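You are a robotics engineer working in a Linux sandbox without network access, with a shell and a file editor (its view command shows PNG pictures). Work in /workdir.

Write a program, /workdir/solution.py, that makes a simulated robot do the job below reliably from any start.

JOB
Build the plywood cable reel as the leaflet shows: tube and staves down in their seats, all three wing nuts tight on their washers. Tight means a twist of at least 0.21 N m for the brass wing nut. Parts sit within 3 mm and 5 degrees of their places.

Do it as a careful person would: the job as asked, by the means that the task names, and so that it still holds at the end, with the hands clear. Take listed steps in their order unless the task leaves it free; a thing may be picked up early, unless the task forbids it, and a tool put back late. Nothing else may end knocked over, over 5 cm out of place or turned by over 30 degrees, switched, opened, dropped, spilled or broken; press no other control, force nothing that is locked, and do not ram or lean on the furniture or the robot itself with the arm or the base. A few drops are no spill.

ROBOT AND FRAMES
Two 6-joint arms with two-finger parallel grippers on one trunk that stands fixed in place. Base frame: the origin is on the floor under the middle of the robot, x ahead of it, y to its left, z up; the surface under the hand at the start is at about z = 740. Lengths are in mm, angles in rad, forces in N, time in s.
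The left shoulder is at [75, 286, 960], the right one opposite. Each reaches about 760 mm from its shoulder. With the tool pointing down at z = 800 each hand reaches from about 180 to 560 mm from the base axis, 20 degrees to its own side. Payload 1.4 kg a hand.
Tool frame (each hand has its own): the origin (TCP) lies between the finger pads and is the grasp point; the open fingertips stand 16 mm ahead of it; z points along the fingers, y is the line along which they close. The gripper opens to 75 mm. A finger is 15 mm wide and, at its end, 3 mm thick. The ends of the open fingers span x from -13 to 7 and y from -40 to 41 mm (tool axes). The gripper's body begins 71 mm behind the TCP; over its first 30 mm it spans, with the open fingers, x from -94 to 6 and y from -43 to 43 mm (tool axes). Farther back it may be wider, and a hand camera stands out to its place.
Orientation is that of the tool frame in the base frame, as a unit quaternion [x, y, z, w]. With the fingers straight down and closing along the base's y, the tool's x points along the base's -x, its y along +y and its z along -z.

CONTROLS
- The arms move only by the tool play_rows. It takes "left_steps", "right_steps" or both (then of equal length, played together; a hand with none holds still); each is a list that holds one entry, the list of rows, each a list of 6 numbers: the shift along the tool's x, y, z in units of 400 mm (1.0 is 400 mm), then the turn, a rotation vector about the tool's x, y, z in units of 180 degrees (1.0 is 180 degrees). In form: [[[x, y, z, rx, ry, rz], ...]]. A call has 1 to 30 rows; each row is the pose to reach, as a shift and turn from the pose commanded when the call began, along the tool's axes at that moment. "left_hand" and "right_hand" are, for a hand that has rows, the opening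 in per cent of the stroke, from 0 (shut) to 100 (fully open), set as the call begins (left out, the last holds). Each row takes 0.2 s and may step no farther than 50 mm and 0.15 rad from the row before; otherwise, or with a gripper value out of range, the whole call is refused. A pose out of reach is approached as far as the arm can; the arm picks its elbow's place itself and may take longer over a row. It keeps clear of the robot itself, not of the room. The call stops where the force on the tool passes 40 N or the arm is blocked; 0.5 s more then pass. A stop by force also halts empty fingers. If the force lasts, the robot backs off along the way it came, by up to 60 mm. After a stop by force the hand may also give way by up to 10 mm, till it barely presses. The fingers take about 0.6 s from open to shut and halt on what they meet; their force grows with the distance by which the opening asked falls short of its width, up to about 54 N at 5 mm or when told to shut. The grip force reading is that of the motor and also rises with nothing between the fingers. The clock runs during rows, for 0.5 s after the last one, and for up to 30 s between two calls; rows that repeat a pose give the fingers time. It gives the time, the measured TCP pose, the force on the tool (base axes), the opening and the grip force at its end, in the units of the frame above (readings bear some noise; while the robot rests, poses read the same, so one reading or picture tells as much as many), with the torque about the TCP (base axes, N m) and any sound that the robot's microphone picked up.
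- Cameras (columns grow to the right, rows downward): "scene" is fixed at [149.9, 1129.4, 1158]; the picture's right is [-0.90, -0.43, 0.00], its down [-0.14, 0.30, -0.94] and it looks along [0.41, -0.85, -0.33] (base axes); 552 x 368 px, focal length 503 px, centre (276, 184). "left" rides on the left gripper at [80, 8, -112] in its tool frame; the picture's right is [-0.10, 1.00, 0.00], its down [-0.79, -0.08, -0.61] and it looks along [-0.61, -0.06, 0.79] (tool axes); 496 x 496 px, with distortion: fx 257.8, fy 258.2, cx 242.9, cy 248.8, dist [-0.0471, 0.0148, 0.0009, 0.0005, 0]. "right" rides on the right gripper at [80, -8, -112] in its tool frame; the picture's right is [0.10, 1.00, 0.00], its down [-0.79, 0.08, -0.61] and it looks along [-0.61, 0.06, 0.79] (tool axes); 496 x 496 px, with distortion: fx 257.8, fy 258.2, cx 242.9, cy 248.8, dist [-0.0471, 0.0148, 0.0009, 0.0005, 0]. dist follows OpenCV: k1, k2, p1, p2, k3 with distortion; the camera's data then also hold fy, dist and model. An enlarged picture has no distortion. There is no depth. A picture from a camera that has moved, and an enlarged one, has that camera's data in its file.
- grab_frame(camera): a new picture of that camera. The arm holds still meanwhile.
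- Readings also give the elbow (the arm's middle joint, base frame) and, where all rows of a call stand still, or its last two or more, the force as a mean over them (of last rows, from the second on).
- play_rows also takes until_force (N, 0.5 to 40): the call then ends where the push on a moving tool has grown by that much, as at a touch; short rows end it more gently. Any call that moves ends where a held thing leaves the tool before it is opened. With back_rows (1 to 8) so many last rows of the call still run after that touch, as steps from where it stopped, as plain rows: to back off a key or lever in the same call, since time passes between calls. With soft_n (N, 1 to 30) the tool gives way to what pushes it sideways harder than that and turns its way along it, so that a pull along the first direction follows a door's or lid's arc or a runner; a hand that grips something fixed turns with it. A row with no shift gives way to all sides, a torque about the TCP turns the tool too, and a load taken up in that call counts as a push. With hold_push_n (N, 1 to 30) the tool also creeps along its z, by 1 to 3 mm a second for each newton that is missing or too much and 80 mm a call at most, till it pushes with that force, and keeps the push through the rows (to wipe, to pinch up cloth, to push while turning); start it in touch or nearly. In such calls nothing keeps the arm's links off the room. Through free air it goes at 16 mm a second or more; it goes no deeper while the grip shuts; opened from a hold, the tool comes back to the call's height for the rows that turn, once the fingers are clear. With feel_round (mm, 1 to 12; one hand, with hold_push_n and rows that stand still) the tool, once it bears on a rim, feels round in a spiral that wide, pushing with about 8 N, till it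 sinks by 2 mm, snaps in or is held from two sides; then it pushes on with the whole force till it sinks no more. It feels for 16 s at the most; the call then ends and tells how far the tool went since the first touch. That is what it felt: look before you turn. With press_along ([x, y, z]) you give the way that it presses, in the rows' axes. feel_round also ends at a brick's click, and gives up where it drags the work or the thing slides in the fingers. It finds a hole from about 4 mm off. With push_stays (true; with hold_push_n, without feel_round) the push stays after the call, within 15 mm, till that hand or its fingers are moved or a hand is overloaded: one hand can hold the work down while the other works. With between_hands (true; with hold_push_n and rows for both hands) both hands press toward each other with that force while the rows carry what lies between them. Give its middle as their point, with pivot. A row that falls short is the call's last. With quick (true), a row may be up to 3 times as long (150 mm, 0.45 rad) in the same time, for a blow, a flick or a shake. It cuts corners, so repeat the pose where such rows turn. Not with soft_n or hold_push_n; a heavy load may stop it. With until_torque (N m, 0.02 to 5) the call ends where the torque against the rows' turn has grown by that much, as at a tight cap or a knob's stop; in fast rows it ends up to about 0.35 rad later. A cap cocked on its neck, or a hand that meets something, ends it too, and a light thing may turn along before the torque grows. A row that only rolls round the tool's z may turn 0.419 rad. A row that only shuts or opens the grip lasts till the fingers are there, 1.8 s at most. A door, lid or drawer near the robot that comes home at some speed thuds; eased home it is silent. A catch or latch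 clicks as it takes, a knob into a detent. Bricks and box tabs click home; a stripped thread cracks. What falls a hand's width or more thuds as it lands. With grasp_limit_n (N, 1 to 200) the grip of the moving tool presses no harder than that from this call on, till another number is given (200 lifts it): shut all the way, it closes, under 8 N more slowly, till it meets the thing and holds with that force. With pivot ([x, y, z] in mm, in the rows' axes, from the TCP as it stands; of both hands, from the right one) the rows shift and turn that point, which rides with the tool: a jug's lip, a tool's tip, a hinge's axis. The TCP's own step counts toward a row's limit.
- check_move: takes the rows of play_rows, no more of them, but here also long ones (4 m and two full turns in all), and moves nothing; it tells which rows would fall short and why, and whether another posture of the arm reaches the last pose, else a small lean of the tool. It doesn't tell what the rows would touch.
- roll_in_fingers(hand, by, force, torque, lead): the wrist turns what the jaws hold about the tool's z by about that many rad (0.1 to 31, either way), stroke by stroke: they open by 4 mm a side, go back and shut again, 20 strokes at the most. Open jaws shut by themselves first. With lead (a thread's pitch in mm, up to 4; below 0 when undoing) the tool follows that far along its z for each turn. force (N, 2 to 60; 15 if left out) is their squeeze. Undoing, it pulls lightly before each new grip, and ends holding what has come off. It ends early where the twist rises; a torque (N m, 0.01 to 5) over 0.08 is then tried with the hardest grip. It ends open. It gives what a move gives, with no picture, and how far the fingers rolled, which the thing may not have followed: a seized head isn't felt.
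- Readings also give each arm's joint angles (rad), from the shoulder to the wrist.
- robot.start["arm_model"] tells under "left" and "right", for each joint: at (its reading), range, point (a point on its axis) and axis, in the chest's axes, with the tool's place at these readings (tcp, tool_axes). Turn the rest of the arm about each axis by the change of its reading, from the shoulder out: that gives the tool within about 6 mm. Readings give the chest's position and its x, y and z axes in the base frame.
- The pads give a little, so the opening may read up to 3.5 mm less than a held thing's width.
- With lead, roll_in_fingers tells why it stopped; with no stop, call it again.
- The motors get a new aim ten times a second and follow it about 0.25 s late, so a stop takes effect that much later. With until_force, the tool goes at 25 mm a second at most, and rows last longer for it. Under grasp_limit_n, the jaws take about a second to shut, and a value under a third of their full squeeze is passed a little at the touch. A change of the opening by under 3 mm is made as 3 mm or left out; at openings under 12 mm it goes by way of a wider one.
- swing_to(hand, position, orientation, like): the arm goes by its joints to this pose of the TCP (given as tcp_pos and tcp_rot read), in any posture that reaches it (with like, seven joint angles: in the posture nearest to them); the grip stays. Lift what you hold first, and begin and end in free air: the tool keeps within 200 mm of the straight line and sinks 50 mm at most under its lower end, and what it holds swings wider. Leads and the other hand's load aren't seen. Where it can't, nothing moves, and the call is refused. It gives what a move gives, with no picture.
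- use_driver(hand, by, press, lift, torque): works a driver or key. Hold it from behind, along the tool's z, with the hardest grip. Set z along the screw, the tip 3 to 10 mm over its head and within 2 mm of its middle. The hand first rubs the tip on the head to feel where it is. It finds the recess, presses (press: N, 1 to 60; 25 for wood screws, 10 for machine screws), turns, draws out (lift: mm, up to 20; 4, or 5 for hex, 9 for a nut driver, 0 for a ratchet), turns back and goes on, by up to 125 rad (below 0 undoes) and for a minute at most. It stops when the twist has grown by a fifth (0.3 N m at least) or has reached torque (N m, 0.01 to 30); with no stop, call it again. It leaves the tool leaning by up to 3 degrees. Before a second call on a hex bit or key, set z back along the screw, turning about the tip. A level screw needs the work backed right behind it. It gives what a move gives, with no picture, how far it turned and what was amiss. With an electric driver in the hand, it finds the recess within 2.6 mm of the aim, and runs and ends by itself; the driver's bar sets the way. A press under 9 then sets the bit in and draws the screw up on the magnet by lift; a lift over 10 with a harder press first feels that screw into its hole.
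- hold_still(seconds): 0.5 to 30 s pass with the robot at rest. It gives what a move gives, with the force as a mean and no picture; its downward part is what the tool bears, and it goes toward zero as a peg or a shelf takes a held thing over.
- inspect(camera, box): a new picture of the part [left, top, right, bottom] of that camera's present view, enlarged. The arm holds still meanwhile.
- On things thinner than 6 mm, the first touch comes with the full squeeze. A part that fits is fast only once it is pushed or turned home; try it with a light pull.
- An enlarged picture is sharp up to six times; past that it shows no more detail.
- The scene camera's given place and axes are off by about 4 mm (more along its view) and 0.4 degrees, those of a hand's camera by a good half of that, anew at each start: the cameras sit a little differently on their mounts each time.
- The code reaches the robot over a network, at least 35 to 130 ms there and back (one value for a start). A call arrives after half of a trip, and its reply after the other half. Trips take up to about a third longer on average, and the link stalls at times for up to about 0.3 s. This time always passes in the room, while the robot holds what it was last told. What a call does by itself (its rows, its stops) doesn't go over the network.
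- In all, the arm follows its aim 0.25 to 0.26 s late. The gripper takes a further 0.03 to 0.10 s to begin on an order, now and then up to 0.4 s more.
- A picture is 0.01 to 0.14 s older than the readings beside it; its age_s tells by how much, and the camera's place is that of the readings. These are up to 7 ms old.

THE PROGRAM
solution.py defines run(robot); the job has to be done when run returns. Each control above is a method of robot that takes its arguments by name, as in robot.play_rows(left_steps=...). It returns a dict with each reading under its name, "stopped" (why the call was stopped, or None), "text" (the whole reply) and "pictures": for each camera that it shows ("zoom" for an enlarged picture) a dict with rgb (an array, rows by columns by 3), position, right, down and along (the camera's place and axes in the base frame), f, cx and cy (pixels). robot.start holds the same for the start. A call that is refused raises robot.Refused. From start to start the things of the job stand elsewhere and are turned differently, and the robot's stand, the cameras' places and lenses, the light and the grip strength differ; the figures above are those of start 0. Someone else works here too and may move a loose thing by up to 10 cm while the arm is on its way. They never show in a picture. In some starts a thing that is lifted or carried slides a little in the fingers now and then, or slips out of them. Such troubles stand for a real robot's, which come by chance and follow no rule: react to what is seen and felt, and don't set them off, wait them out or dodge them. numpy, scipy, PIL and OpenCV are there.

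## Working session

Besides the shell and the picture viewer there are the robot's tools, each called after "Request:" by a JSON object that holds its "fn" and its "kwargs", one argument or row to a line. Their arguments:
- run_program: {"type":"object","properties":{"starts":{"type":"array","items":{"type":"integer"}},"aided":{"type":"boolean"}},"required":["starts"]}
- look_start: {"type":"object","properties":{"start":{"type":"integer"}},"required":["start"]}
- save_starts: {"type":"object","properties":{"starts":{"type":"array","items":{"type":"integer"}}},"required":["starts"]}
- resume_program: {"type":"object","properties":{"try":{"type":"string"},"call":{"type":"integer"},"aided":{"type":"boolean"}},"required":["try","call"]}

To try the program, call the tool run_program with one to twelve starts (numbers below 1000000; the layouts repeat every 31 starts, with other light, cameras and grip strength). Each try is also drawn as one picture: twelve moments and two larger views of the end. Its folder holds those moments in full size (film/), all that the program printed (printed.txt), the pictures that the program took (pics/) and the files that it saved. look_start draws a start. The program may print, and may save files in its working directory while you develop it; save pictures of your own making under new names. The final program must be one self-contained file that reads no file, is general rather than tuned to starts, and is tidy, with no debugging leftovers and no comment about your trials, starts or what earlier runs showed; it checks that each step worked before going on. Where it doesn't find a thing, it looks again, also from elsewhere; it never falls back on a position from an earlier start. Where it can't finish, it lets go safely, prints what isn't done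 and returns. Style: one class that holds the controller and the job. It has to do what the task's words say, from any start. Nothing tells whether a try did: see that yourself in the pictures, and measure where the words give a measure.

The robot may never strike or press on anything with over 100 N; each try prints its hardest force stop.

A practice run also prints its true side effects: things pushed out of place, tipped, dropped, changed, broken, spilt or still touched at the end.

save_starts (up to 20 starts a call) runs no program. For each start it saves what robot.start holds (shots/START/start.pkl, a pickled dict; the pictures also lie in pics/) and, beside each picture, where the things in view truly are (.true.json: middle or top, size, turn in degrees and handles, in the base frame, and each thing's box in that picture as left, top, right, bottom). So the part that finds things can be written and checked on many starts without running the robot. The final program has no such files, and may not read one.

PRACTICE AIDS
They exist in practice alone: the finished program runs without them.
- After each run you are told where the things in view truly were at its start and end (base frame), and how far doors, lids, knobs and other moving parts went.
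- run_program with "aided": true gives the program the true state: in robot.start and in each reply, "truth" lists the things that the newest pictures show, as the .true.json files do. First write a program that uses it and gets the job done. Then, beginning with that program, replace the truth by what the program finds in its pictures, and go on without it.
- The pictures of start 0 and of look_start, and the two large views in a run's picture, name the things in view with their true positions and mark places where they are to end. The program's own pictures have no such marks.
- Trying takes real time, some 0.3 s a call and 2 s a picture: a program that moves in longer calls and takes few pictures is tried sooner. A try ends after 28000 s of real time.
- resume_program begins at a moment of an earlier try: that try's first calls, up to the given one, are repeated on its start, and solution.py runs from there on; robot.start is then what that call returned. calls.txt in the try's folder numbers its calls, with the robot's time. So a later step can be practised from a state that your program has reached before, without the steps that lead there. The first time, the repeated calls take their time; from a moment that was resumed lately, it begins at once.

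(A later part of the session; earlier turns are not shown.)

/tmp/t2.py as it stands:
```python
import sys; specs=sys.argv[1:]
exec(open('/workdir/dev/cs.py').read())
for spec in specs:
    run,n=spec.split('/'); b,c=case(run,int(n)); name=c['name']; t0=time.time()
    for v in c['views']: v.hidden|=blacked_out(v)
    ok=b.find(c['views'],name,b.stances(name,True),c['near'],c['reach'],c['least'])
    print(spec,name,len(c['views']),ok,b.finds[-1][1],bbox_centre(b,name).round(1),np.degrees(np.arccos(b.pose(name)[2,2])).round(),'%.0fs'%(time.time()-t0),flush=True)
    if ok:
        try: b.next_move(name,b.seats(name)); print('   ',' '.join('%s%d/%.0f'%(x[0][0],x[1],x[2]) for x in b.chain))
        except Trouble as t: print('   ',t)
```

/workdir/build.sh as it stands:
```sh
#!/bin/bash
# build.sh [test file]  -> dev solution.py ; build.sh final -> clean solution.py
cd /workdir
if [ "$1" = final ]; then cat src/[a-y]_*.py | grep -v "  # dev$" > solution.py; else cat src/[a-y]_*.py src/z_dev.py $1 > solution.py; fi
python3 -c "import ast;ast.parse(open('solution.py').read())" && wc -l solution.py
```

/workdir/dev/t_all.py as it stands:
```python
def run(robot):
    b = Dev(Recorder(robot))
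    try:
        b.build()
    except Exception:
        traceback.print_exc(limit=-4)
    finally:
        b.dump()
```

```bash
cd /workdir; cat dev/cs.py; grep -v "twist\|stroke" runs/037_start62/steps.txt | tail -60 | cut -c1-150; OMP_NUM_THREADS=1 timeout 500 python3 /tmp/t2.py 037_start62/824 037_start62/855 037_start62/886 2>&1 | tail -12
```

```text
exec(open('/workdir/dev/replay.py').read()); print=_print
class R: n=0; t=0
def case(run,n):
    d='/tmp/rp_%s/'%run
    b=Dev.restore(R(),d+'snap_%04d.pkl'%n); c=pickle.load(open(d+'case_%04d.pkl'%n,'rb')); b.say=lambda *a:0
    for v in c['views']: v.smooth=cv2.GaussianBlur(v.rgb.astype(np.float32),(0,0),0.7)
    return b,c
def show(v,fit,pad=25,size=330):
    px=project(v,carry(fit.pose,fit.edges[:,0])); c=px.mean(0); h=np.ptp(px,axis=0).max()/2+pad*np.ptp(px,axis=0).max()/100; k=size/(2*h)
    M=np.array([[k,0,size/2-k*c[0]],[0,k,size/2-k*c[1]]]); im=cv2.warpAffine(v.rgb,M,(size,size),flags=cv2.INTER_CUBIC)
    br=cv2.warpAffine((colour_maps(v)[BRASS]*255).astype(np.uint8),M,(size,size))
    for u,g in zip(px@M[:,:2].T+M[:,2],fit.good): cv2.circle(im,(int(u[0]*4),int(u[1]*4)),5,(0,255,0) if g else (255,0,0),-1,cv2.LINE_AA,2)
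    return im,np.dstack([br]*3)
[437 649s] RECOVER
[444 668s] find nut 2 0.49 [449. 147. 890.] 113
[448 681s] find nut 2 0.47 [447. 147. 890.] 113
[468 709s] find nut 2 0.46 [449. 147. 890.] 114
!! the nut 2 is nowhere to be seen
[468 709s] RECOVER
[475 728s] find nut 2 0.43 [447. 149. 891.] 110
[479 741s] find nut 2 0.5 [445. 150. 892.] 110
[499 768s] find nut 2 0.47 [448. 148. 890.] 109
!! the nut 2 is nowhere to be seen
[499 768s] RECOVER
[499 768s] END nut 2 
!! the nut 2 could not be brought to its place
[499 768s] plan nut 0 l2/24 l1/5
[509 800s] plan nut 0 l226/18 l1/5
[515 816s] plan nut 0 l1/5
[525 834s] plan nut 0 l226/2
[535 848s] nut 0 lowered 3.51
[537 854s] nut 0 started -3.72
[540 866s] nut 0 started -3.4
!! the nut 0 doesn't look right in the fingers
!! a pose is out of reach
[550 877s] RECOVER
!! no way to move the nut 0
[551 880s] RECOVER
[556 898s] plan nut 0 l1/21
[558 901s] plan nut 0 l1/21
[566 914s] plan nut 0 l226/18
[573 926s] nut 0 lowered 4.75
[575 932s] nut 0 started -5.82
[662 1083s] END nut 0 done
[662 1083s] plan nut 1 r5/34 r2/21 l1/5
[671 1100s] plan nut 1 r226/31 r2/21 l1/5
[677 1113s] plan nut 1 r2/21 l1/5
[688 1133s] plan nut 1 r226/18 l1/5
[695 1149s] plan nut 1 l1/5
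[704 1169s] plan nut 1 l226/2
[716 1184s] nut 1 lowered 5.29
[718 1190s] nut 1 started -5.82
[794 1325s] END nut 1 done
[800 1331s] find nut 2 0.55 [454. 143. 883.] 116
[804 1343s] find nut 2 0.48 [449. 148. 889.] 108
[824 1370s] find nut 2 0.47 [447. 150. 890.] 107
!! the nut 2 is nowhere to be seen
[824 1370s] RECOVER
[831 1389s] find nut 2 0.45 [449. 147. 888.] 114
[835 1402s] find nut 2 0.45 [451. 146. 888.] 116
[855 1429s] find nut 2 0.63 [404. 169. 901.] 2
!! no way to move the nut 2
[855 1429s] RECOVER
[862 1451s] find nut 2 0.52 [447. 149. 891.] 109
[866 1465s] find nut 2 0.48 [444. 150. 893.] 108
[886 1492s] find nut 2 0.87 [403. 170. 901.] 2
!! no way to move the nut 2
[886 1492s] RECOVER
[886 1492s] END nut 2 
!! the nut 2 could not be brought to its place
[886 1492s] RECOVER
[887 1503s] RECOVER
!! not done: nut 2
037_start62/824 nut 2 19 True 0.8 [448.6 151.4 888.8] 99.0 11s
    l50/52 r2/23 l1/7
037_start62/855 nut 2 19 True 0.78 [448.9 151.4 888.6] 98.0 11s
    l3/51 l2/23 l1/7
037_start62/886 nut 2 19 True 0.87 [448.1 151.3 889.3] 98.0 11s
    l3/52 l2/23 l1/7
```

```bash
cd /workdir; ./build.sh dev/t_all.py; rm -rf bak/038; cp -r src bak/038
```

```text
2687 solution.py
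```

Request:
{"fn": "run_program", "kwargs": {
  "starts": [63,65,69,70,71,72,73,93]
}}

```text
start 63: the program ran to its end; ended at 1126 s after 703 calls; force stops 0; side effects: none; picture: runs/038_start63/film.png
truly, at the start (base frame, mm): bottom flange with tie rods middle [487.0, 203.0, 820.0], turned 90.0 degrees; arbor tube middle [599.0, 383.0, 808.0], turned 141.0 degrees; drum stave middle [318.0, -300.0, 803.0], turned -173.0 degrees; drum stave middle [447.0, -316.0, 803.0], turned 30.0 degrees; drum stave middle [548.0, -256.0, 803.0], turned -1.0 degrees; top flange middle [392.0, 563.0, 763.0], turned -172.0 degrees; hub plate middle [603.0, -90.0, 748.0], turned -92.0 degrees; wide washer middle [412.0, -4.0, 757.0], turned -101.0 degrees; wide washer middle [403.0, -47.0, 757.0], turned -101.0 degrees; wide washer middle [394.0, -90.0, 757.0], turned -101.0 degrees; brass wing nut middle [494.0, -93.0, 745.0], turned 113.0 degrees; brass wing nut middle [358.0, -167.0, 745.0], turned 96.0 degrees; brass wing nut middle [333.0, 132.0, 745.0], turned 81.0 degrees; hardware board middle [369.0, -40.0, 748.0], turned -101.0 degrees; flange rest middle [433.0, 482.0, 752.0], turned -68.0 degrees
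truly, at the end (base frame, mm): bottom flange with tie rods middle [464.0, 246.0, 820.0], turned 92.0 degrees; arbor tube middle [463.0, 246.0, 814.0], turned 82.0 degrees; drum stave middle [489.0, 294.0, 809.0], turned 62.0 degrees; drum stave middle [409.0, 244.0, 809.0], turned -177.0 degrees; top flange middle [464.0, 246.0, 875.0], turned -148.0 degrees; hub plate middle [463.0, 246.0, 892.0], turned -28.0 degrees; wide washer middle [485.0, 289.0, 887.0], turned -159.0 degrees; wide washer middle [489.0, 206.0, 887.0], turned -41.0 degrees; brass wing nut middle [489.0, 206.0, 897.0], turned -156.0 degrees; brass wing nut middle [486.0, 289.0, 897.0], turned -161.0 degrees; brass wing nut middle [416.0, 244.0, 897.0], turned -150.0 degrees; flange rest middle [433.0, 482.0, 752.0], turned -68.0 degrees
the reel is built and its nuts are tight

start 65: the program ran to its end; ended at 1190 s after 735 calls; force stops 0; side effects: none; picture: runs/038_start65/film.png
truly, at the start (base frame, mm): bottom flange with tie rods middle [487.0, 263.0, 820.0], turned -89.0 degrees; arbor tube middle [650.0, 469.0, 808.0], turned -54.0 degrees; drum stave middle [353.0, -228.0, 803.0], turned 90.0 degrees; drum stave middle [425.0, -103.0, 803.0], turned -81.0 degrees; drum stave middle [598.0, -148.0, 803.0], turned -65.0 degrees; top flange middle [394.0, 598.0, 764.0], turned -65.0 degrees; hub plate middle [599.0, 3.0, 748.0], turned -166.0 degrees; wide washer middle [377.0, 60.0, 757.0], turned -95.0 degrees; wide washer middle [373.0, 16.0, 757.0], turned -95.0 degrees; wide washer middle [369.0, -28.0, 757.0], turned -95.0 degrees; brass wing nut middle [686.0, 194.0, 745.0], turned -28.0 degrees; brass wing nut middle [315.0, 381.0, 745.0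], turned -7.0 degrees; brass wing nut middle [478.0, 21.0, 745.0], turned 45.0 degrees; hardware board middle [338.0, 19.0, 748.0], turned -95.0 degrees; flange rest middle [432.0, 518.0, 752.0], turned -67.0 degrees
truly, at the end (base frame, mm): bottom flange with tie rods middle [439.0, 254.0, 820.0], turned -102.0 degrees; arbor tube middle [438.0, 254.0, 814.0], turned -6.0 degrees; drum stave middle [402.0, 214.0, 809.0], turned -132.0 degrees; drum stave middle [492.0, 243.0, 809.0], turned -12.0 degrees; drum stave middle [422.0, 305.0, 809.0], turned 109.0 degrees; top flange middle [438.0, 254.0, 875.0], turned 138.0 degrees; hub plate middle [439.0, 253.0, 892.0], turned -102.0 degrees; wide washer middle [486.0, 244.0, 887.0], turned -167.0 degrees; wide washer middle [424.0, 299.0, 887.0], turned -47.0 degrees; wide washer middle [407.0, 218.0, 887.0], turned -46.0 degrees; brass wing nut middle [424.0, 300.0, 897.0], turned -155.0 degrees; brass wing nut middle [407.0, 218.0, 897.0], turned -150.0 degrees; brass wing nut middle [486.0, 244.0, 897.0], turned -172.0 degrees; flange rest middle [432.0, 518.0, 752.0], turned -67.0 degrees
the reel is built and its nuts are tight

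start 69: the program ran to its end; ended at 19 s after 21 calls; force stops 0; side effects: none; picture: runs/038_start69/film.png
truly, at the start (base frame, mm): bottom flange with tie rods middle [491.0, 184.0, 820.0], turned -92.0 degrees; arbor tube middle [699.0, 236.0, 808.0], turned -97.0 degrees; drum stave middle [333.0, -247.0, 803.0], turned 111.0 degrees; drum stave middle [470.0, -277.0, 803.0], turned -13.0 degrees; drum stave middle [592.0, -280.0, 803.0], turned -20.0 degrees; top flange middle [437.0, 558.0, 767.0], turned -32.0 degrees; hub plate middle [616.0, -98.0, 748.0], turned 33.0 degrees; wide washer middle [404.0, -23.0, 757.0], turned -81.0 degrees; wide washer middle [411.0, -67.0, 757.0], turned -81.0 degrees; wide washer middle [417.0, -110.0, 757.0], turned -81.0 degrees; brass wing nut middle [313.0, 192.0, 745.0], turned -100.0 degrees; brass wing nut middle [259.0, -135.0, 745.0], turned -36.0 degrees; brass wing nut middle [298.0, 128.0, 745.0], turned 178.0 degrees; hardware board middle [376.0, -72.0, 748.0], turned -81.0 degrees; flange rest middle [407.0, 492.0, 752.0], turned -96.0 degrees
truly, at the end (base frame, mm): bottom flange with tie rods middle [491.0, 184.0, 820.0], turned -92.0 degrees; arbor tube middle [699.0, 236.0, 808.0], turned -97.0 degrees; drum stave middle [333.0, -247.0, 803.0], turned 111.0 degrees; drum stave middle [470.0, -277.0, 803.0], turned -13.0 degrees; drum stave middle [592.0, -280.0, 803.0], turned -20.0 degrees; top flange middle [437.0, 558.0, 767.0], turned -32.0 degrees; hub plate middle [616.0, -98.0, 748.0], turned 33.0 degrees; wide washer middle [404.0, -23.0, 757.0], turned -81.0 degrees; wide washer middle [411.0, -67.0, 757.0], turned -81.0 degrees; wide washer middle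 [417.0, -110.0, 757.0], turned -81.0 degrees; brass wing nut middle [313.0, 192.0, 745.0], turned -100.0 degrees; brass wing nut middle [259.0, -135.0, 745.0], turned -36.0 degrees; brass wing nut middle [298.0, 128.0, 745.0], turned 178.0 degrees; hardware board middle [376.0, -72.0, 748.0], turned -81.0 degrees; flange rest middle [407.0, 492.0, 752.0], turned -96.0 degrees
zero-size array to reduction operation maximum which has no identity
Traceback (most recent call last):
  File "solution.py", line 1545, in move
    self.play({hand: self.route(hand, goal, max(self.arms[hand].opening, opening or 0))}, opening=opening)
                     ~~~~~~~~~~^^^^^^^^^^^^^^^^^^^^^^^^^^^^^^^^^^^^^^^^^^^^^^^^^^^^^^^^
  File "solution.py", line 1618, in route
    least = np.minimum(0.6 * room(ends), room(ends) - 1.5)
                             ~~~~^^^^^^
  File "solution.py", line 1613, in room
    return self.gaps(hand, q, opening, held=arm.held, both_arms=True).min(0)
           ~~~~~~~~~^^^^^^^^^^^^^^^^^^^^^^^^^^^^^^^^^^^^^^^^^^^^^^^^^
  File "solution.py", line 1589, in gaps
    rest = np.maximum(self.off_rest[cells], heights - REST_HEIGHT * ("top" not in ignore))
                      ^^^^^^^^^^^^^
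AttributeError: 'Dev' object has no attribute 'off_rest'

start 70: the program ran to its end; ended at 1214 s after 748 calls; force stops 0; side effects: none; picture: runs/038_start70/film.png
truly, at the start (base frame, mm): bottom flange with tie rods middle [476.0, 170.0, 820.0], turned -79.0 degrees; arbor tube middle [730.0, -50.0, 808.0], turned 169.0 degrees; drum stave middle [651.0, -311.0, 803.0], turned 171.0 degrees; drum stave middle [390.0, -225.0, 803.0], turned -160.0 degrees; drum stave middle [522.0, -267.0, 803.0], turned -4.0 degrees; top flange middle [474.0, 501.0, 768.0], turned -91.0 degrees; hub plate middle [605.0, -81.0, 748.0], turned -84.0 degrees; wide washer middle [450.0, -31.0, 757.0], turned -90.0 degrees; wide washer middle [450.0, -75.0, 757.0], turned -90.0 degrees; wide washer middle [450.0, -119.0, 757.0], turned -90.0 degrees; brass wing nut middle [331.0, -111.0, 745.0], turned 67.0 degrees; brass wing nut middle [403.0, -103.0, 753.0], turned -145.0 degrees; brass wing nut middle [504.0, -169.0, 745.0], turned -176.0 degrees; hardware board middle [415.0, -75.0, 748.0], turned -90.0 degrees
truly, at the end (base frame, mm): bottom flange with tie rods middle [432.0, 186.0, 820.0], turned -73.0 degrees; arbor tube middle [431.0, 186.0, 814.0], turned 64.0 degrees; drum stave middle [392.0, 222.0, 809.0], turned 137.0 degrees; drum stave middle [483.0, 201.0, 809.0], turned 17.0 degrees; top flange middle [431.0, 185.0, 875.0], turned 47.0 degrees; hub plate middle [432.0, 185.0, 892.0], turned -73.0 degrees; wide washer middle [477.0, 200.0, 887.0], turned -119.0 degrees; wide washer middle [421.0, 139.0, 887.0], turned -59.0 degrees; wide washer middle [396.0, 218.0, 887.0], turned -133.0 degrees; brass wing nut middle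 [396.0, 218.0, 897.0], turned -150.0 degrees; brass wing nut middle [421.0, 139.0, 897.0], turned -166.0 degrees; brass wing nut middle [477.0, 200.0, 897.0], turned -172.0 degrees; flange rest middle [470.0, 453.0, 752.0], turned -101.0 degrees; hardware board middle [415.0, -100.0, 748.0], turned -80.0 degrees
   TEXT 339 right hand out of reach, approached as far as the arm can: row 1 (row 1: the arm can't t
the jaws missed the nut 2
   TEXT 351 right hand out of reach, approached as far as the arm can: row 1 (row 1: the arm can't t
the jaws missed the nut 2
   TEXT 364 right hand out of reach, approached as far as the arm can: row 1 (row 1: the arm can't t
the jaws missed the nut 2
the nut 1 doesn't look right in the fingers
the reel is built and its nuts are tight

start 71: the program ran to its end; ended at 1204 s after 775 calls; force stops 0; side effects: none; picture: runs/038_start71/film.png
truly, at the start (base frame, mm): bottom flange with tie rods middle [536.0, 160.0, 820.0], turned 2.0 degrees; arbor tube middle [619.0, 358.0, 808.0], turned 120.0 degrees; drum stave middle [433.0, -313.0, 803.0], turned -153.0 degrees; drum stave middle [452.0, -198.0, 803.0], turned 90.0 degrees; drum stave middle [720.0, -249.0, 803.0], turned -87.0 degrees; top flange middle [423.0, 528.0, 768.0], turned 96.0 degrees; hub plate middle [628.0, -94.0, 748.0], turned 154.0 degrees; wide washer middle [442.0, -34.0, 757.0], turned -94.0 degrees; wide washer middle [439.0, -78.0, 757.0], turned -94.0 degrees; wide washer middle [437.0, -122.0, 757.0], turned -94.0 degrees; brass wing nut middle [372.0, 35.0, 745.0], turned 72.0 degrees; brass wing nut middle [336.0, -328.0, 745.0], turned -117.0 degrees; brass wing nut middle [338.0, -192.0, 745.0], turned 178.0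 degrees; hardware board middle [405.0, -75.0, 748.0], turned -94.0 degrees
truly, at the end (base frame, mm): bottom flange with tie rods middle [422.0, 202.0, 820.0], turned -21.0 degrees; arbor tube middle [422.0, 202.0, 814.0], turned 102.0 degrees; drum stave middle [456.0, 160.0, 809.0], turned -51.0 degrees; drum stave middle [440.0, 253.0, 809.0], turned 69.0 degrees; drum stave middle [368.0, 193.0, 809.0], turned -171.0 degrees; top flange middle [422.0, 202.0, 875.0], turned 100.0 degrees; hub plate middle [421.0, 202.0, 892.0], turned -141.0 degrees; wide washer middle [374.0, 194.0, 887.0], turned -177.0 degrees; wide washer middle [438.0, 246.0, 887.0], turned -84.0 degrees; wide washer middle [452.0, 165.0, 887.0], turned -53.0 degrees; brass wing nut middle [452.0, 165.0, 897.0], turned -174.0 degrees; brass wing nut middle [439.0, 247.0, 897.0], turned -131.0 degrees; brass wing nut middle [374.0, 194.0, 897.0], turned -144.0 degrees; flange rest middle [428.0, 472.0, 752.0], turned -101.0 degrees
   STOP 172 stopped in row 9 (left hand): the held thing left the tool; the commanded pose is now th
the move was cut short: stopped in row 9 (left hand): the held thing left the tool; the commanded po
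the reel is built and its nuts are tight

start 72: the program ran to its end; ended at 1177 s after 748 calls; force stops 0; side effects: none; picture: runs/038_start72/film.png
truly, at the start (base frame, mm): bottom flange with tie rods middle [525.0, 200.0, 820.0], turned -90.0 degrees; arbor tube middle [592.0, 414.0, 808.0], turned -176.0 degrees; drum stave middle [368.0, -210.0, 803.0], turned -173.0 degrees; drum stave middle [470.0, -192.0, 803.0], turned 0.0 degrees; drum stave middle [597.0, -268.0, 803.0], turned 122.0 degrees; top flange middle [400.0, 526.0, 768.0], turned 83.0 degrees; hub plate middle [716.0, -49.0, 748.0], turned 113.0 degrees; wide washer middle [449.0, 15.0, 757.0], turned -92.0 degrees; wide washer middle [448.0, -29.0, 757.0], turned -92.0 degrees; wide washer middle [446.0, -73.0, 757.0], turned -92.0 degrees; brass wing nut middle [358.0, -68.0, 753.0], turned 43.0 degrees; brass wing nut middle [346.0, 85.0, 745.0], turned -126.0 degrees; brass wing nut middle [566.0, -190.0, 745.0], turned 36.0 degrees; hardware board middle [413.0, -28.0, 748.0], turned -92.0 degrees
truly, at the end (base frame, mm): bottom flange with tie rods middle [437.0, 231.0, 820.0], turned -91.0 degrees; arbor tube middle [437.0, 231.0, 814.0], turned -137.0 degrees; drum stave middle [409.0, 184.0, 809.0], turned -121.0 degrees; drum stave middle [491.0, 230.0, 809.0], turned -1.0 degrees; drum stave middle [411.0, 278.0, 809.0], turned 119.0 degrees; top flange middle [438.0, 231.0, 875.0], turned 29.0 degrees; hub plate middle [437.0, 231.0, 892.0], turned 149.0 degrees; wide washer middle [412.0, 190.0, 887.0], turned 180.0 degrees; wide washer middle [413.0, 272.0, 887.0], turned -91.0 degrees; wide washer middle [485.0, 231.0, 887.0], turned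 -166.0 degrees; brass wing nut middle [412.0, 189.0, 897.0], turned -170.0 degrees; brass wing nut middle [414.0, 273.0, 897.0], turned -134.0 degrees; brass wing nut middle [485.0, 230.0, 897.0], turned -160.0 degrees; flange rest middle [421.0, 513.0, 752.0], turned -95.0 degrees
the reel is built and its nuts are tight

start 73: the program ran to its end; ended at 279 s after 181 calls; force stops 0; side effects: none; picture: runs/038_start73/film.png
truly, at the start (base frame, mm): bottom flange with tie rods middle [498.0, 285.0, 820.0], turned -86.0 degrees; arbor tube middle [690.0, 130.0, 808.0], turned -83.0 degrees; drum stave middle [395.0, -234.0, 803.0], turned 150.0 degrees; drum stave middle [527.0, -237.0, 803.0], turned -29.0 degrees; drum stave middle [732.0, -212.0, 803.0], turned 172.0 degrees; top flange middle [520.0, 679.0, 763.0], turned 42.0 degrees; hub plate middle [615.0, -27.0, 748.0], turned -35.0 degrees; wide washer middle [450.0, 69.0, 757.0], turned -90.0 degrees; wide washer middle [450.0, 25.0, 757.0], turned -90.0 degrees; wide washer middle [450.0, -19.0, 757.0], turned -90.0 degrees; brass wing nut middle [582.0, 98.0, 745.0], turned 73.0 degrees; brass wing nut middle [312.0, 22.0, 745.0], turned 162.0 degrees; brass wing nut middle [361.0, -93.0, 745.0], turned -38.0 degrees; hardware board middle [415.0, 25.0, 748.0], turned -90.0 degrees
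truly, at the end (base frame, mm): bottom flange with tie rods middle [435.0, 288.0, 820.0], turned -88.0 degrees; arbor tube middle [434.0, 288.0, 814.0], turned -77.0 degrees; drum stave middle [489.0, 290.0, 809.0], turned 2.0 degrees; drum stave middle [406.0, 334.0, 809.0], turned 122.0 degrees; drum stave middle [732.0, -212.0, 803.0], turned 172.0 degrees; top flange middle [520.0, 679.0, 763.0], turned 42.0 degrees; hub plate middle [615.0, -27.0, 748.0], turned -35.0 degrees; wide washer middle [450.0, 69.0, 757.0], turned -90.0 degrees; wide washer middle [450.0, 25.0, 757.0], turned -90.0 degrees; wide washer middle [450.0, -19.0, 757.0], turned -90.0 degrees; brass wing nut middle [582.0, 98.0, 745.0], turned 73.0 degrees; brass wing nut middle [312.0, 22.0, 745.0], turned 162.0 degrees; flange rest middle [523.0, 584.0, 752.0], turned -101.0 degrees
no way to move the stave 2
no way to move the stave 2
no way to move the stave 2
no way to move the stave 2
the stave 2 could not be brought to its place
no way to move the stave 2
no way to move the stave 2
not done: top, stave 2, hub, washer 0, washer 1, washer 2, nut 0, nut 1, nut 2

start 93: the program ran to its end; ended at 1307 s after 821 calls; force stops 0; side effects: none; picture: runs/038_start93/film.png
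truly, at the start (base frame, mm): bottom flange with tie rods middle [510.0, 158.0, 820.0], turned -94.0 degrees; arbor tube middle [745.0, 306.0, 808.0], turned 45.0 degrees; drum stave middle [379.0, -297.0, 803.0], turned -9.0 degrees; drum stave middle [526.0, -174.0, 803.0], turned -172.0 degrees; drum stave middle [681.0, -246.0, 803.0], turned 61.0 degrees; top flange middle [481.0, 572.0, 764.0], turned 161.0 degrees; hub plate middle [670.0, -81.0, 748.0], turned 108.0 degrees; wide washer middle [450.0, -31.0, 757.0], turned -90.0 degrees; wide washer middle [450.0, -75.0, 757.0], turned -90.0 degrees; wide washer middle [450.0, -119.0, 757.0], turned -90.0 degrees; brass wing nut middle [318.0, 155.0, 745.0], turned 37.0 degrees; brass wing nut middle [327.0, 25.0, 745.0], turned -46.0 degrees; brass wing nut middle [396.0, -187.0, 745.0], turned -107.0 degrees; hardware board middle [415.0, -75.0, 748.0], turned -90.0 degrees; flange rest middle [478.0, 484.0, 752.0], turned -103.0 degrees
truly, at the end (base frame, mm): bottom flange with tie rods middle [429.0, 223.0, 820.0], turned -87.0 degrees; arbor tube middle [428.0, 223.0, 814.0], turned 112.0 degrees; drum stave middle [483.0, 225.0, 809.0], turned 2.0 degrees; drum stave middle [404.0, 175.0, 809.0], turned -118.0 degrees; drum stave middle [399.0, 268.0, 809.0], turned 123.0 degrees; top flange middle [429.0, 223.0, 875.0], turned 152.0 degrees; hub plate middle [429.0, 222.0, 892.0], turned 152.0 degrees; wide washer middle [476.0, 225.0, 887.0], turned -164.0 degrees; wide washer middle [406.0, 180.0, 887.0], turned -149.0 degrees; wide washer middle [402.0, 263.0, 887.0], turned -75.0 degrees; brass wing nut middle [403.0, 263.0, 897.0], turned -153.0 degrees; brass wing nut middle [407.0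, 180.0, 897.0], turned -153.0 degrees; brass wing nut middle [477.0, 225.0, 897.0], turned -173.0 degrees; flange rest middle [478.0, 484.0, 752.0], turned -103.0 degrees
the top has left the fingers
the hub is not where it was
the washer 2 doesn't go in
the nut 2 doesn't look right in the fingers
the reel is built and its nuts are tight
```

```bash
cd /workdir; cat runs/038_start69/steps.txt | cut -c1-200; ls runs/038_start69 runs/038_start69/pics | head -60; grep -v "twist\|stroke" runs/038_start73/steps.txt | cut -c1-160
```

```text
!! zero-size array to reduction operation maximum which has no identity
[21 18s] RECOVER
runs/038_start69:
calls.txt
film
film.png
log.pkl
pics
printed.txt
solution.py
steps.txt

runs/038_start69/pics:
000_left.json
000_left.png
000_right.json
000_right.png
000_scene.json
000_scene.png
004_left.json
004_left.png
006_right.json
006_right.png
008_left.json
008_left.png
009_right.json
009_right.png
012_left.json
012_left.png
013_right.json
013_right.png
015_left.json
015_left.png
016_right.json
016_right.png
019_left.json
019_left.png
020_right.json
020_right.png
022_left.json
022_left.png
023_right.json
023_right.png
024_scene.json
024_scene.png
[21 16s] survey 
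[31 54s] stationed [438. 286. 747.]
[31 54s] plan tube l6/11 l2/0
[39 69s] plan tube l528/11 l2/0
[45 83s] plan tube l2/0
[52 94s] plan tube l528/0
[67 110s] tube lowered 6.45
[68 111s] tube pressed -0.58
[72 115s] tube seated True [-0.86 -0.02 -0.99  0.05  0.14 -0.03] -0.95
[72 115s] END tube done
[72 115s] plan stave 1 r3/13 l12/2
[80 128s] plan stave 1 r172/13 l12/2
[86 140s] plan stave 1 l12/2
[94 157s] plan stave 1 l172/2
[106 169s] stave 1 lowered 5.63
[107 170s] stave 1 pressed 0.2
[111 174s] stave 1 seated True [-0.9   0.31 -0.64 -0.02  0.1  -0.19] -0.67
[111 174s] END stave 1 done
[111 174s] plan stave 0 r76/12 l132/2
[119 189s] plan stave 0 r172/13 l132/2
[125 200s] plan stave 0 l132/2
[134 217s] plan stave 0 l172/2
[150 234s] stave 0 lowered 6.58
[151 235s] stave 0 pressed -1.61
[155 239s] stave 0 seated True [-0.1  -0.06 -0.78 -0.03  0.05  0.14] -0.78
[155 239s] END stave 0 done
!! no way to move the stave 2
[155 239s] RECOVER
[160 248s] find stave 2 0.97 [ 731. -209.  804.] 1
!! no way to move the stave 2
[160 248s] RECOVER
[164 254s] find stave 2 0.94 [ 728. -210.  806.] 1
!! no way to move the stave 2
[164 254s] RECOVER
[168 259s] find stave 2 0.97 [ 731. -209.  804.] 1
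!! no way to move the stave 2
[168 259s] RECOVER
[168 259s] END stave 2 
!! the stave 2 could not be brought to its place
[172 264s] find stave 2 0.97 [ 732. -209.  804.] 1
!! no way to move the stave 2
[172 264s] RECOVER
[176 270s] find stave 2 0.97 [ 731. -209.  804.] 1
!! no way to move the stave 2
[176 270s] RECOVER
[180 275s] find stave 2 0.95 [ 727. -211.  808.] 2
!! no way to move the stave 2
[180 275s] RECOVER
[180 275s] END stave 2 
!! the stave 2 could not be brought to its place
[180 275s] RECOVER
[180 275s] RECOVER
!! not done: top, stave 2, hub, washer 0, washer 1, washer 2, nut 0, nut 1, nut 2
```

```bash
cd /workdir; cat src/c_vision.py
```

```text
# ---------------------------------------------------------------- pictures

def make_view(camera, picture):
    """An undistorted picture with its pinhole model."""
    rgb, f, centre = picture["rgb"], picture["f"], np.array([picture["cx"], picture["cy"]])
    if "dist" in picture:
        lens = np.array([[f, 0, centre[0]], [0, picture["fy"], centre[1]], [0, 0, 1]])
        square = lens * [[1, 1, 1], [1, f / lens[1, 1], 1], [1, 1, 1]]
        rgb = cv2.undistort(rgb, lens, np.array(picture["dist"], float), None, square)
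    return SimpleNamespace(camera=camera, rgb=rgb, f=f, centre=centre, size=np.array(rgb.shape[1::-1]),
                           smooth=cv2.GaussianBlur(rgb.astype(np.float32), (0, 0), 0.7), chamfer=None, colours=None)


def stated_pose(picture):
    T = shift(*picture["position"])
    T[:3, :3] = Rotation.from_matrix(np.array([picture["right"], picture["down"], picture["along"]]).T).as_matrix()
    return T


def project(view, points):
    return points[..., :2] / np.maximum(points[..., 2:], 5.0) * view.f + view.centre


def pixel_at(view, pixels):
    """Rows and columns of the pixels, and whether each shows the room rather than the robot or nothing."""
    inside = ((pixels > 2) & (pixels < view.size - 3)).all(-1)
    column, row = np.moveaxis(np.clip(pixels + 0.5, 0, view.size - 1).astype(np.int32), -1, 0)
    return row, column, inside & ~view.hidden[row, column]


def colour_maps(view):
    """For each pixel, how much it looks like wood, blue paint, brass, steel and the bare table."""
    if view.colours is None:
        rgb = view.smooth / view.white
        hue, saturation, value = cv2.split(cv2.cvtColor(rgb.astype(np.float32) + 0.02, cv2.COLOR_RGB2HSV))

        def ramp(x, none, full):
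            return np.clip((x - none) / (full - none), 0, 1)

        view.colours = np.array([
            ramp(hue, 8, 18) * ramp(hue, 48, 42) * ramp(saturation, 0.18, 0.3) * ramp(value, 0.3, 0.5),
            ramp(hue, 190, 203) * ramp(hue, 245, 232) * ramp(saturation, 0.22, 0.36),
            ramp(hue, 36, 43) * ramp(hue, 80, 68) * ramp(saturation, 0.14, 0.3) * ramp(value, 0.3, 0.5),
            ramp(saturation, 0.24, 0.15) * ramp(value, 1.1, 1.3) * (1 - 0.5 * ramp(value, 1.8, 2.2)),
            ramp(saturation, 0.24, 0.15) * ramp(value, 1.5, 1.3) * ramp(value, 0.45, 0.6)])
    return view.colours


def blacked_out(view):
    """The pixels of any large black area, as where the robot's own body stands close before a camera."""
    black = ndimage.binary_opening((view.smooth / view.white).max(-1) < 0.15, iterations=4).astype(np.uint8)
    mask = np.zeros_like(black)
    for border in cv2.findContours(black, cv2.RETR_EXTERNAL, cv2.CHAIN_APPROX_SIMPLE)[0]:
        if cv2.contourArea(border) > 0.1 * black.size:
            cv2.fillConvexPoly(mask, cv2.convexHull(border), 1)
    return cv2.dilate(mask, np.ones((17, 17), np.uint8)) > 0


def chamfer_maps(view):
    """For each of eight directions, the distance from every pixel to the nearest edge of about that direction."""
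    if view.chamfer is None:
        dx, dy = (cv2.Sobel(view.smooth, cv2.CV_32F, i, 1 - i) for i in (1, 0))
        size = dx * dx + dy * dy
        strongest = size.argmax(-1)[..., None]
        dx, dy, size = (np.take_along_axis(a, strongest, -1)[..., 0] for a in (dx, dy, size))
        floor = max(14.0, 2.5 * np.sqrt(np.median(size)))
        edge = cv2.Canny(dx.astype(np.int16), dy.astype(np.int16), floor, 2 * floor, L2gradient=True) > 0
        direction = np.arctan2(dx, -dy) * 8 / PI
        view.chamfer = np.array([
            cv2.distanceTransform((~edge | (np.abs(wrap(direction - k, 8)) > 1.0)).astype(np.uint8), cv2.DIST_L2, 3)
            for k in range(8)])
    return view.chamfer


def facing(edges, eyes):
    """Which edges would show from eyes (in the shape's frame) if nothing stood before them."""
    place, _, a, b, _ = edges.transpose(1, 0, 2)
    sees_a, sees_b = eyes @ a.T > dot(a, place), eyes @ b.T > dot(b, place)
    return np.where(dot(a, b) < 0.8, sees_a | sees_b, sees_a ^ sees_b)


def distinct(view, edges, pose):
    """Which edges are not the faint lower edge of a side that shows as a mere line."""
    place, _, a, b, widths = edges.transpose(1, 0, 2)
    sight = invert(pose)[:3, 3] - place
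    strips = widths[:, :2] * np.c_[dot(sight, a), dot(sight, b)] * view.f / dot(sight, sight)[:, None]
    lower = np.minimum(a @ pose[:3, :3].T @ view.up, b @ pose[:3, :3].T @ view.up) < -0.7
    return ~lower | (strips.max(1) > np.maximum(4.0, 2.2 * view.f / norm(sight)))


def sliver(view, fit, aspect=0.063):
    """Whether the edges in sight lie along one line, which could be any line in the picture."""
    spreads = np.linalg.eigvalsh(np.cov(project(view, carry(fit.pose, fit.edges[:, 0])).T)) if len(fit.edges) > 3 else [1, 1]
    return spreads[0] < aspect ** 2 * spreads[1]


def unblocked(starts, eye, shape):
    """Which straight lines from starts to eye (in the shape's frame) pass the shape by."""
    ray = eye - starts + 1e-9
    crossings = (np.array([shape.low, shape.high])[:, None] - starts) / ray
    enter, leave = np.maximum(crossings.min(0).max(1), 0), np.minimum(crossings.max(0).min(1), 1)
    near = leave > enter
    free = np.ones(len(starts), bool)
    if near.any():
        share = enter[near, None] + (leave - enter)[near, None] * np.linspace(0.02, 1, 48) ** 1.5
        free[near] = shape.distance(starts[near, None] + share[..., None] * ray[near, None]).min(1) > -0.1
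    return free


def match(view, shape, edges, poses, tolerance):
    """How well the shape at each of the poses (in the camera's frame) explains the picture, and how much of it shows."""
    places = carry(poses, edges[:, 0])
    pixels = project(view, places)
    run = project(view, places + 0.1 * edges[:, 1] @ np.swapaxes(poses[:, :3, :3], 1, 2)) - pixels
    direction = np.rint(np.arctan2(run[..., 1], run[..., 0]) * 8 / PI).astype(int) % 8
    row, column, shown = pixel_at(view, pixels)
    front = facing(edges, invert(poses)[:, :3, 3])
    reach = np.maximum(1.3, tolerance * view.f / np.maximum(places[..., 2], 20))
    close = 1 / (1 + (chamfer_maps(view)[direction, row, column] / reach) ** 2)
    seen = (front & shown).sum(1)
    score = (close * (front & shown)).sum(1) / (seen + 2)
    if shape.colour is not None:
        row, column, shown = pixel_at(view, project(view, carry(poses, shape.inside)))
        score *= 0.4 + 0.6 * (colour_maps(view)[shape.colour, row, column] * shown).sum(1) / (shown.sum(1) + 0.5)
    return score, seen / (front.sum(1) + 1e-9)


def colour_share(view, shape, pose, edges):
    """How much of what lies just inside the edges has the shape's colour."""
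    if shape.colour is None:
        return 1.0
    depth = np.minimum(edges[:, 4, :2] / 2, 3.0)
    inner = edges[:, 0] - edges[:, 2] * depth[:, 1:] - edges[:, 3] * depth[:, :1]
    row, column, _ = pixel_at(view, project(view, carry(pose, inner)))
    maps = colour_maps(view)[:, row, column]
    return np.mean(1 - maps[:STEEL].max(0) if shape.colour == STEEL else maps[shape.colour])


def anneal(score, shape, spread, finest, rng, count=400):
    """Searches the twists of the shape within the covariance spread for the one that scores best."""
    root = np.linalg.cholesky(spread + 1e-12 * np.eye(6))
    sample = shape.outline[::max(1, len(shape.outline) // 40)]
    turning = np.cross(sample[:, None], np.eye(3)).transpose(0, 2, 1)
    motion = np.concatenate([np.broadcast_to(np.eye(3), turning.shape), turning], 2) @ root
    sizes, axes = np.linalg.eigh(np.einsum("nij,nik->jk", motion, motion) / len(sample))
    sizes, root = np.sqrt(np.maximum(sizes, 1e-12)), root @ axes
    tolerance = max(finest, sizes.max() / 2.5)
    trials = rng.normal(size=(2 * count, 6))
    trials[0] = 0
    while True:
        scores = score(trials @ root.T, tolerance)
        order = np.argsort(0.004 * dot(trials, trials) - scores)
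        if tolerance < 0.7 * finest:
            return root @ trials[order[0]], scores[order[0]]
        best = trials[order[:count // 10]]
        trials = best[(rng.random(count) ** 2 * len(best)).astype(int)]
        trials = np.vstack([best, trials + rng.normal(size=trials.shape) * np.minimum(0.5, 0.6 * tolerance / sizes)])
        tolerance *= 0.72


def edge_offsets(view, shape, edges, pose, reach):
    """Looks for each edge along its normal. Gives the pixels off, their slope for a twist, and which were found."""
    place, tangent, a, b, _ = edges.transpose(1, 0, 2)
    R, eye = pose[:3, :3], invert(pose)[:3, 3]
    points = carry(pose, place)
    pixels = project(view, points)
    along = unit(project(view, points + 0.01 * tangent @ R.T) - pixels)
    across = along[:, ::-1] * [1, -1]
    sees_a, sees_b = dot(eye - place, a) > 0, dot(eye - place, b) > 0
    higher = (a - b) @ R.T @ view.up
    own_a = np.where(sees_a & sees_b, higher > 0, sees_a)
    inward = -np.where(own_a[:, None], b, a)
    across *= np.sign(dot(project(view, points + 0.01 * inward @ R.T) - pixels, across) + 1e-15)[:, None]
    steps = np.arange(-np.ceil(reach) - 1, np.ceil(reach) + 1.1, 0.5)
    grid = (pixels[:, None] + steps[:, None] * across[:, None]).astype(np.float32)
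    profile = sum(cv2.remap(view.smooth, *np.moveaxis(grid + np.float32(k * along[:, None]), -1, 0), cv2.INTER_LINEAR,
                            borderMode=cv2.BORDER_REPLICATE) for k in (-1, 0, 1)) / 3
    rise = profile[:, 2:] - profile[:, :-2]
    steps, strength = steps[1:-1], norm(rise)
    weight = np.sqrt(strength) * np.exp(-0.5 * (steps / (0.6 * reach)) ** 2)
    if shape.colour is not None:
        signed = (sees_a ^ sees_b) | (np.abs(higher) > 0.5)
        weight *= np.where(signed[:, None] & (rise @ TINTS[shape.colour] < 0), 0.4, 1.0)
    peak = (strength[:, 1:-1] >= strength[:, :-2]) & (strength[:, 1:-1] > strength[:, 2:]) & (strength[:, 1:-1] > 5)
    index, each = (weight[:, 1:-1] * peak).argmax(1) + 1, np.arange(len(edges))
    before, top, after = (strength[each, index + k] for k in (-1, 0, 1))
    offsets = steps[index] + 0.25 * (before - after) / np.minimum(before - 2 * top + after, -1e-6)
    pull = np.c_[across, -dot(across, points[:, :2]) / points[:, 2]] * (view.f / points[:, 2:]) @ R
    return offsets, np.c_[pull, np.cross(place, pull)], peak.any(1)


def fit_edges(view, shape, edges, pose, spread, start, reach):
    """The twist from pose that lays the edges on those of the picture, its information, and the share that fits."""
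    prior, estimate = np.linalg.inv(spread), start
    grain = np.hypot(0.5, 0.12 * view.f / norm(spot(pose, shape.centre)))
    for reach in np.geomspace(max(reach, 3 * grain), 3 * grain, 4):
        offsets, slope, found = edge_offsets(view, shape, edges, pose @ twist(estimate), reach)
        known, step = untwist(invert(pose @ twist(estimate)) @ pose), np.zeros(6)
        for scale in (reach / 2, reach / 3, reach / 4):
            miss = offsets - slope @ step
            weight = found / (1 + (miss / scale) ** 2) ** 2 / grain ** 2 / max(1.0, np.sqrt(len(edges) / 12))
            information = slope.T @ (slope * weight[:, None])
            step = np.linalg.solve(information + prior, slope.T @ (weight * offsets) + prior @ known)
        estimate = untwist(twist(estimate) @ twist(step))
    return estimate, information, found & (np.abs(offsets - slope @ step) < 1.6 * grain)
```

```bash
cd /workdir; cat dev/mont.py; python3 dev/mont.py 4 400 runs/038_start69/pics/0{04,06,08,09,12,13,15,16,19,20,22,23}*.png; cat dev/cases3.py
```

```text
import sys,cv2,numpy as np,os
def mont(ims,cols=3,out='/workdir/v/a.png',size=None,labels=None):
    L=[]
    for i,im in enumerate(ims):
        lab=labels[i] if labels else None
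        if isinstance(im,str):
            lab=lab or (im.split('/')[-3][-7:]+' '+os.path.basename(im)[:-4] if im.count('/')>1 else im); im=cv2.imread(im)
        else: im=np.ascontiguousarray(im[:,:,::-1]) if im.ndim==3 else cv2.cvtColor(im,cv2.COLOR_GRAY2BGR)
        if size: im=cv2.resize(im,None,fx=size/im.shape[1],fy=size/im.shape[1],interpolation=cv2.INTER_AREA if size<im.shape[1] else cv2.INTER_CUBIC)
        if lab: cv2.putText(im,str(lab),(4,14),0,0.45,(0,255,255),1)
        L.append(im)
    H=max(i.shape[0] for i in L);W=max(i.shape[1] for i in L)
    cols=min(cols,len(L));rows=-(-len(L)//cols)
    g=np.zeros((rows*H,cols*W,3),np.uint8)
    for i,im in enumerate(L): g[i//cols*H:i//cols*H+im.shape[0],i%cols*W:i%cols*W+im.shape[1]]=im
    cv2.imwrite(out,g)
if __name__=='__main__':
    mont(sys.argv[3:],int(sys.argv[1]),size=int(sys.argv[2]) or None)
# cases3.py run : replays a whole plain run with its frozen code and pickles state + views at every search
import sys
RUN=sys.argv[1]
src=open('/workdir/dev/replay.py').read().replace('/workdir/src/','/workdir/bak/%s/'%RUN[:3])
exec(src)
os.makedirs('/tmp/rp_'+RUN,exist_ok=True); os.chdir('/tmp/rp_'+RUN)
rp=Replay('/workdir/runs/'+RUN)
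def light(v): return SimpleNamespace(**{**vars(v),'chamfer':None,'colours':None,'smooth':None})
class C(Dev):
    def dump(self): pass
    def find(self,views,name,stances,near=None,reach=np.inf,least=0.55):
        if self.robot.n>25:
            self.snapshot()
            pickle.dump(dict(views=[light(v) for v in views],name=name,near=near,reach=reach,least=least),open('case_%04d.pkl'%self.robot.n,'wb'))
        return super().find(views,name,stances,near,reach,least)
    def shoot(self,*a):
        v=super().shoot(*a)
        if self.robot.n in WANT:
            self.snapshot(); pickle.dump(dict(views=[light(v)]),open('case_%04d.pkl'%self.robot.n,'wb'))
        return v
WANT=[int(a) for a in sys.argv[3:]]
if int(sys.argv[2]):
    SN=int(sys.argv[2]); rp.i=SN; rp.k=sum(len(e[2].get('pictures',{})) for e in rp.log[:SN])
    b=C.restore(Recorder(rp),'/workdir/runs/%s/snap_%04d.pkl'%(RUN,SN))
    try:
        for kind in SEATINGS: b.do_step(kind)
    except Trouble as t: _print(t)
else: C(Recorder(rp)).build()
```

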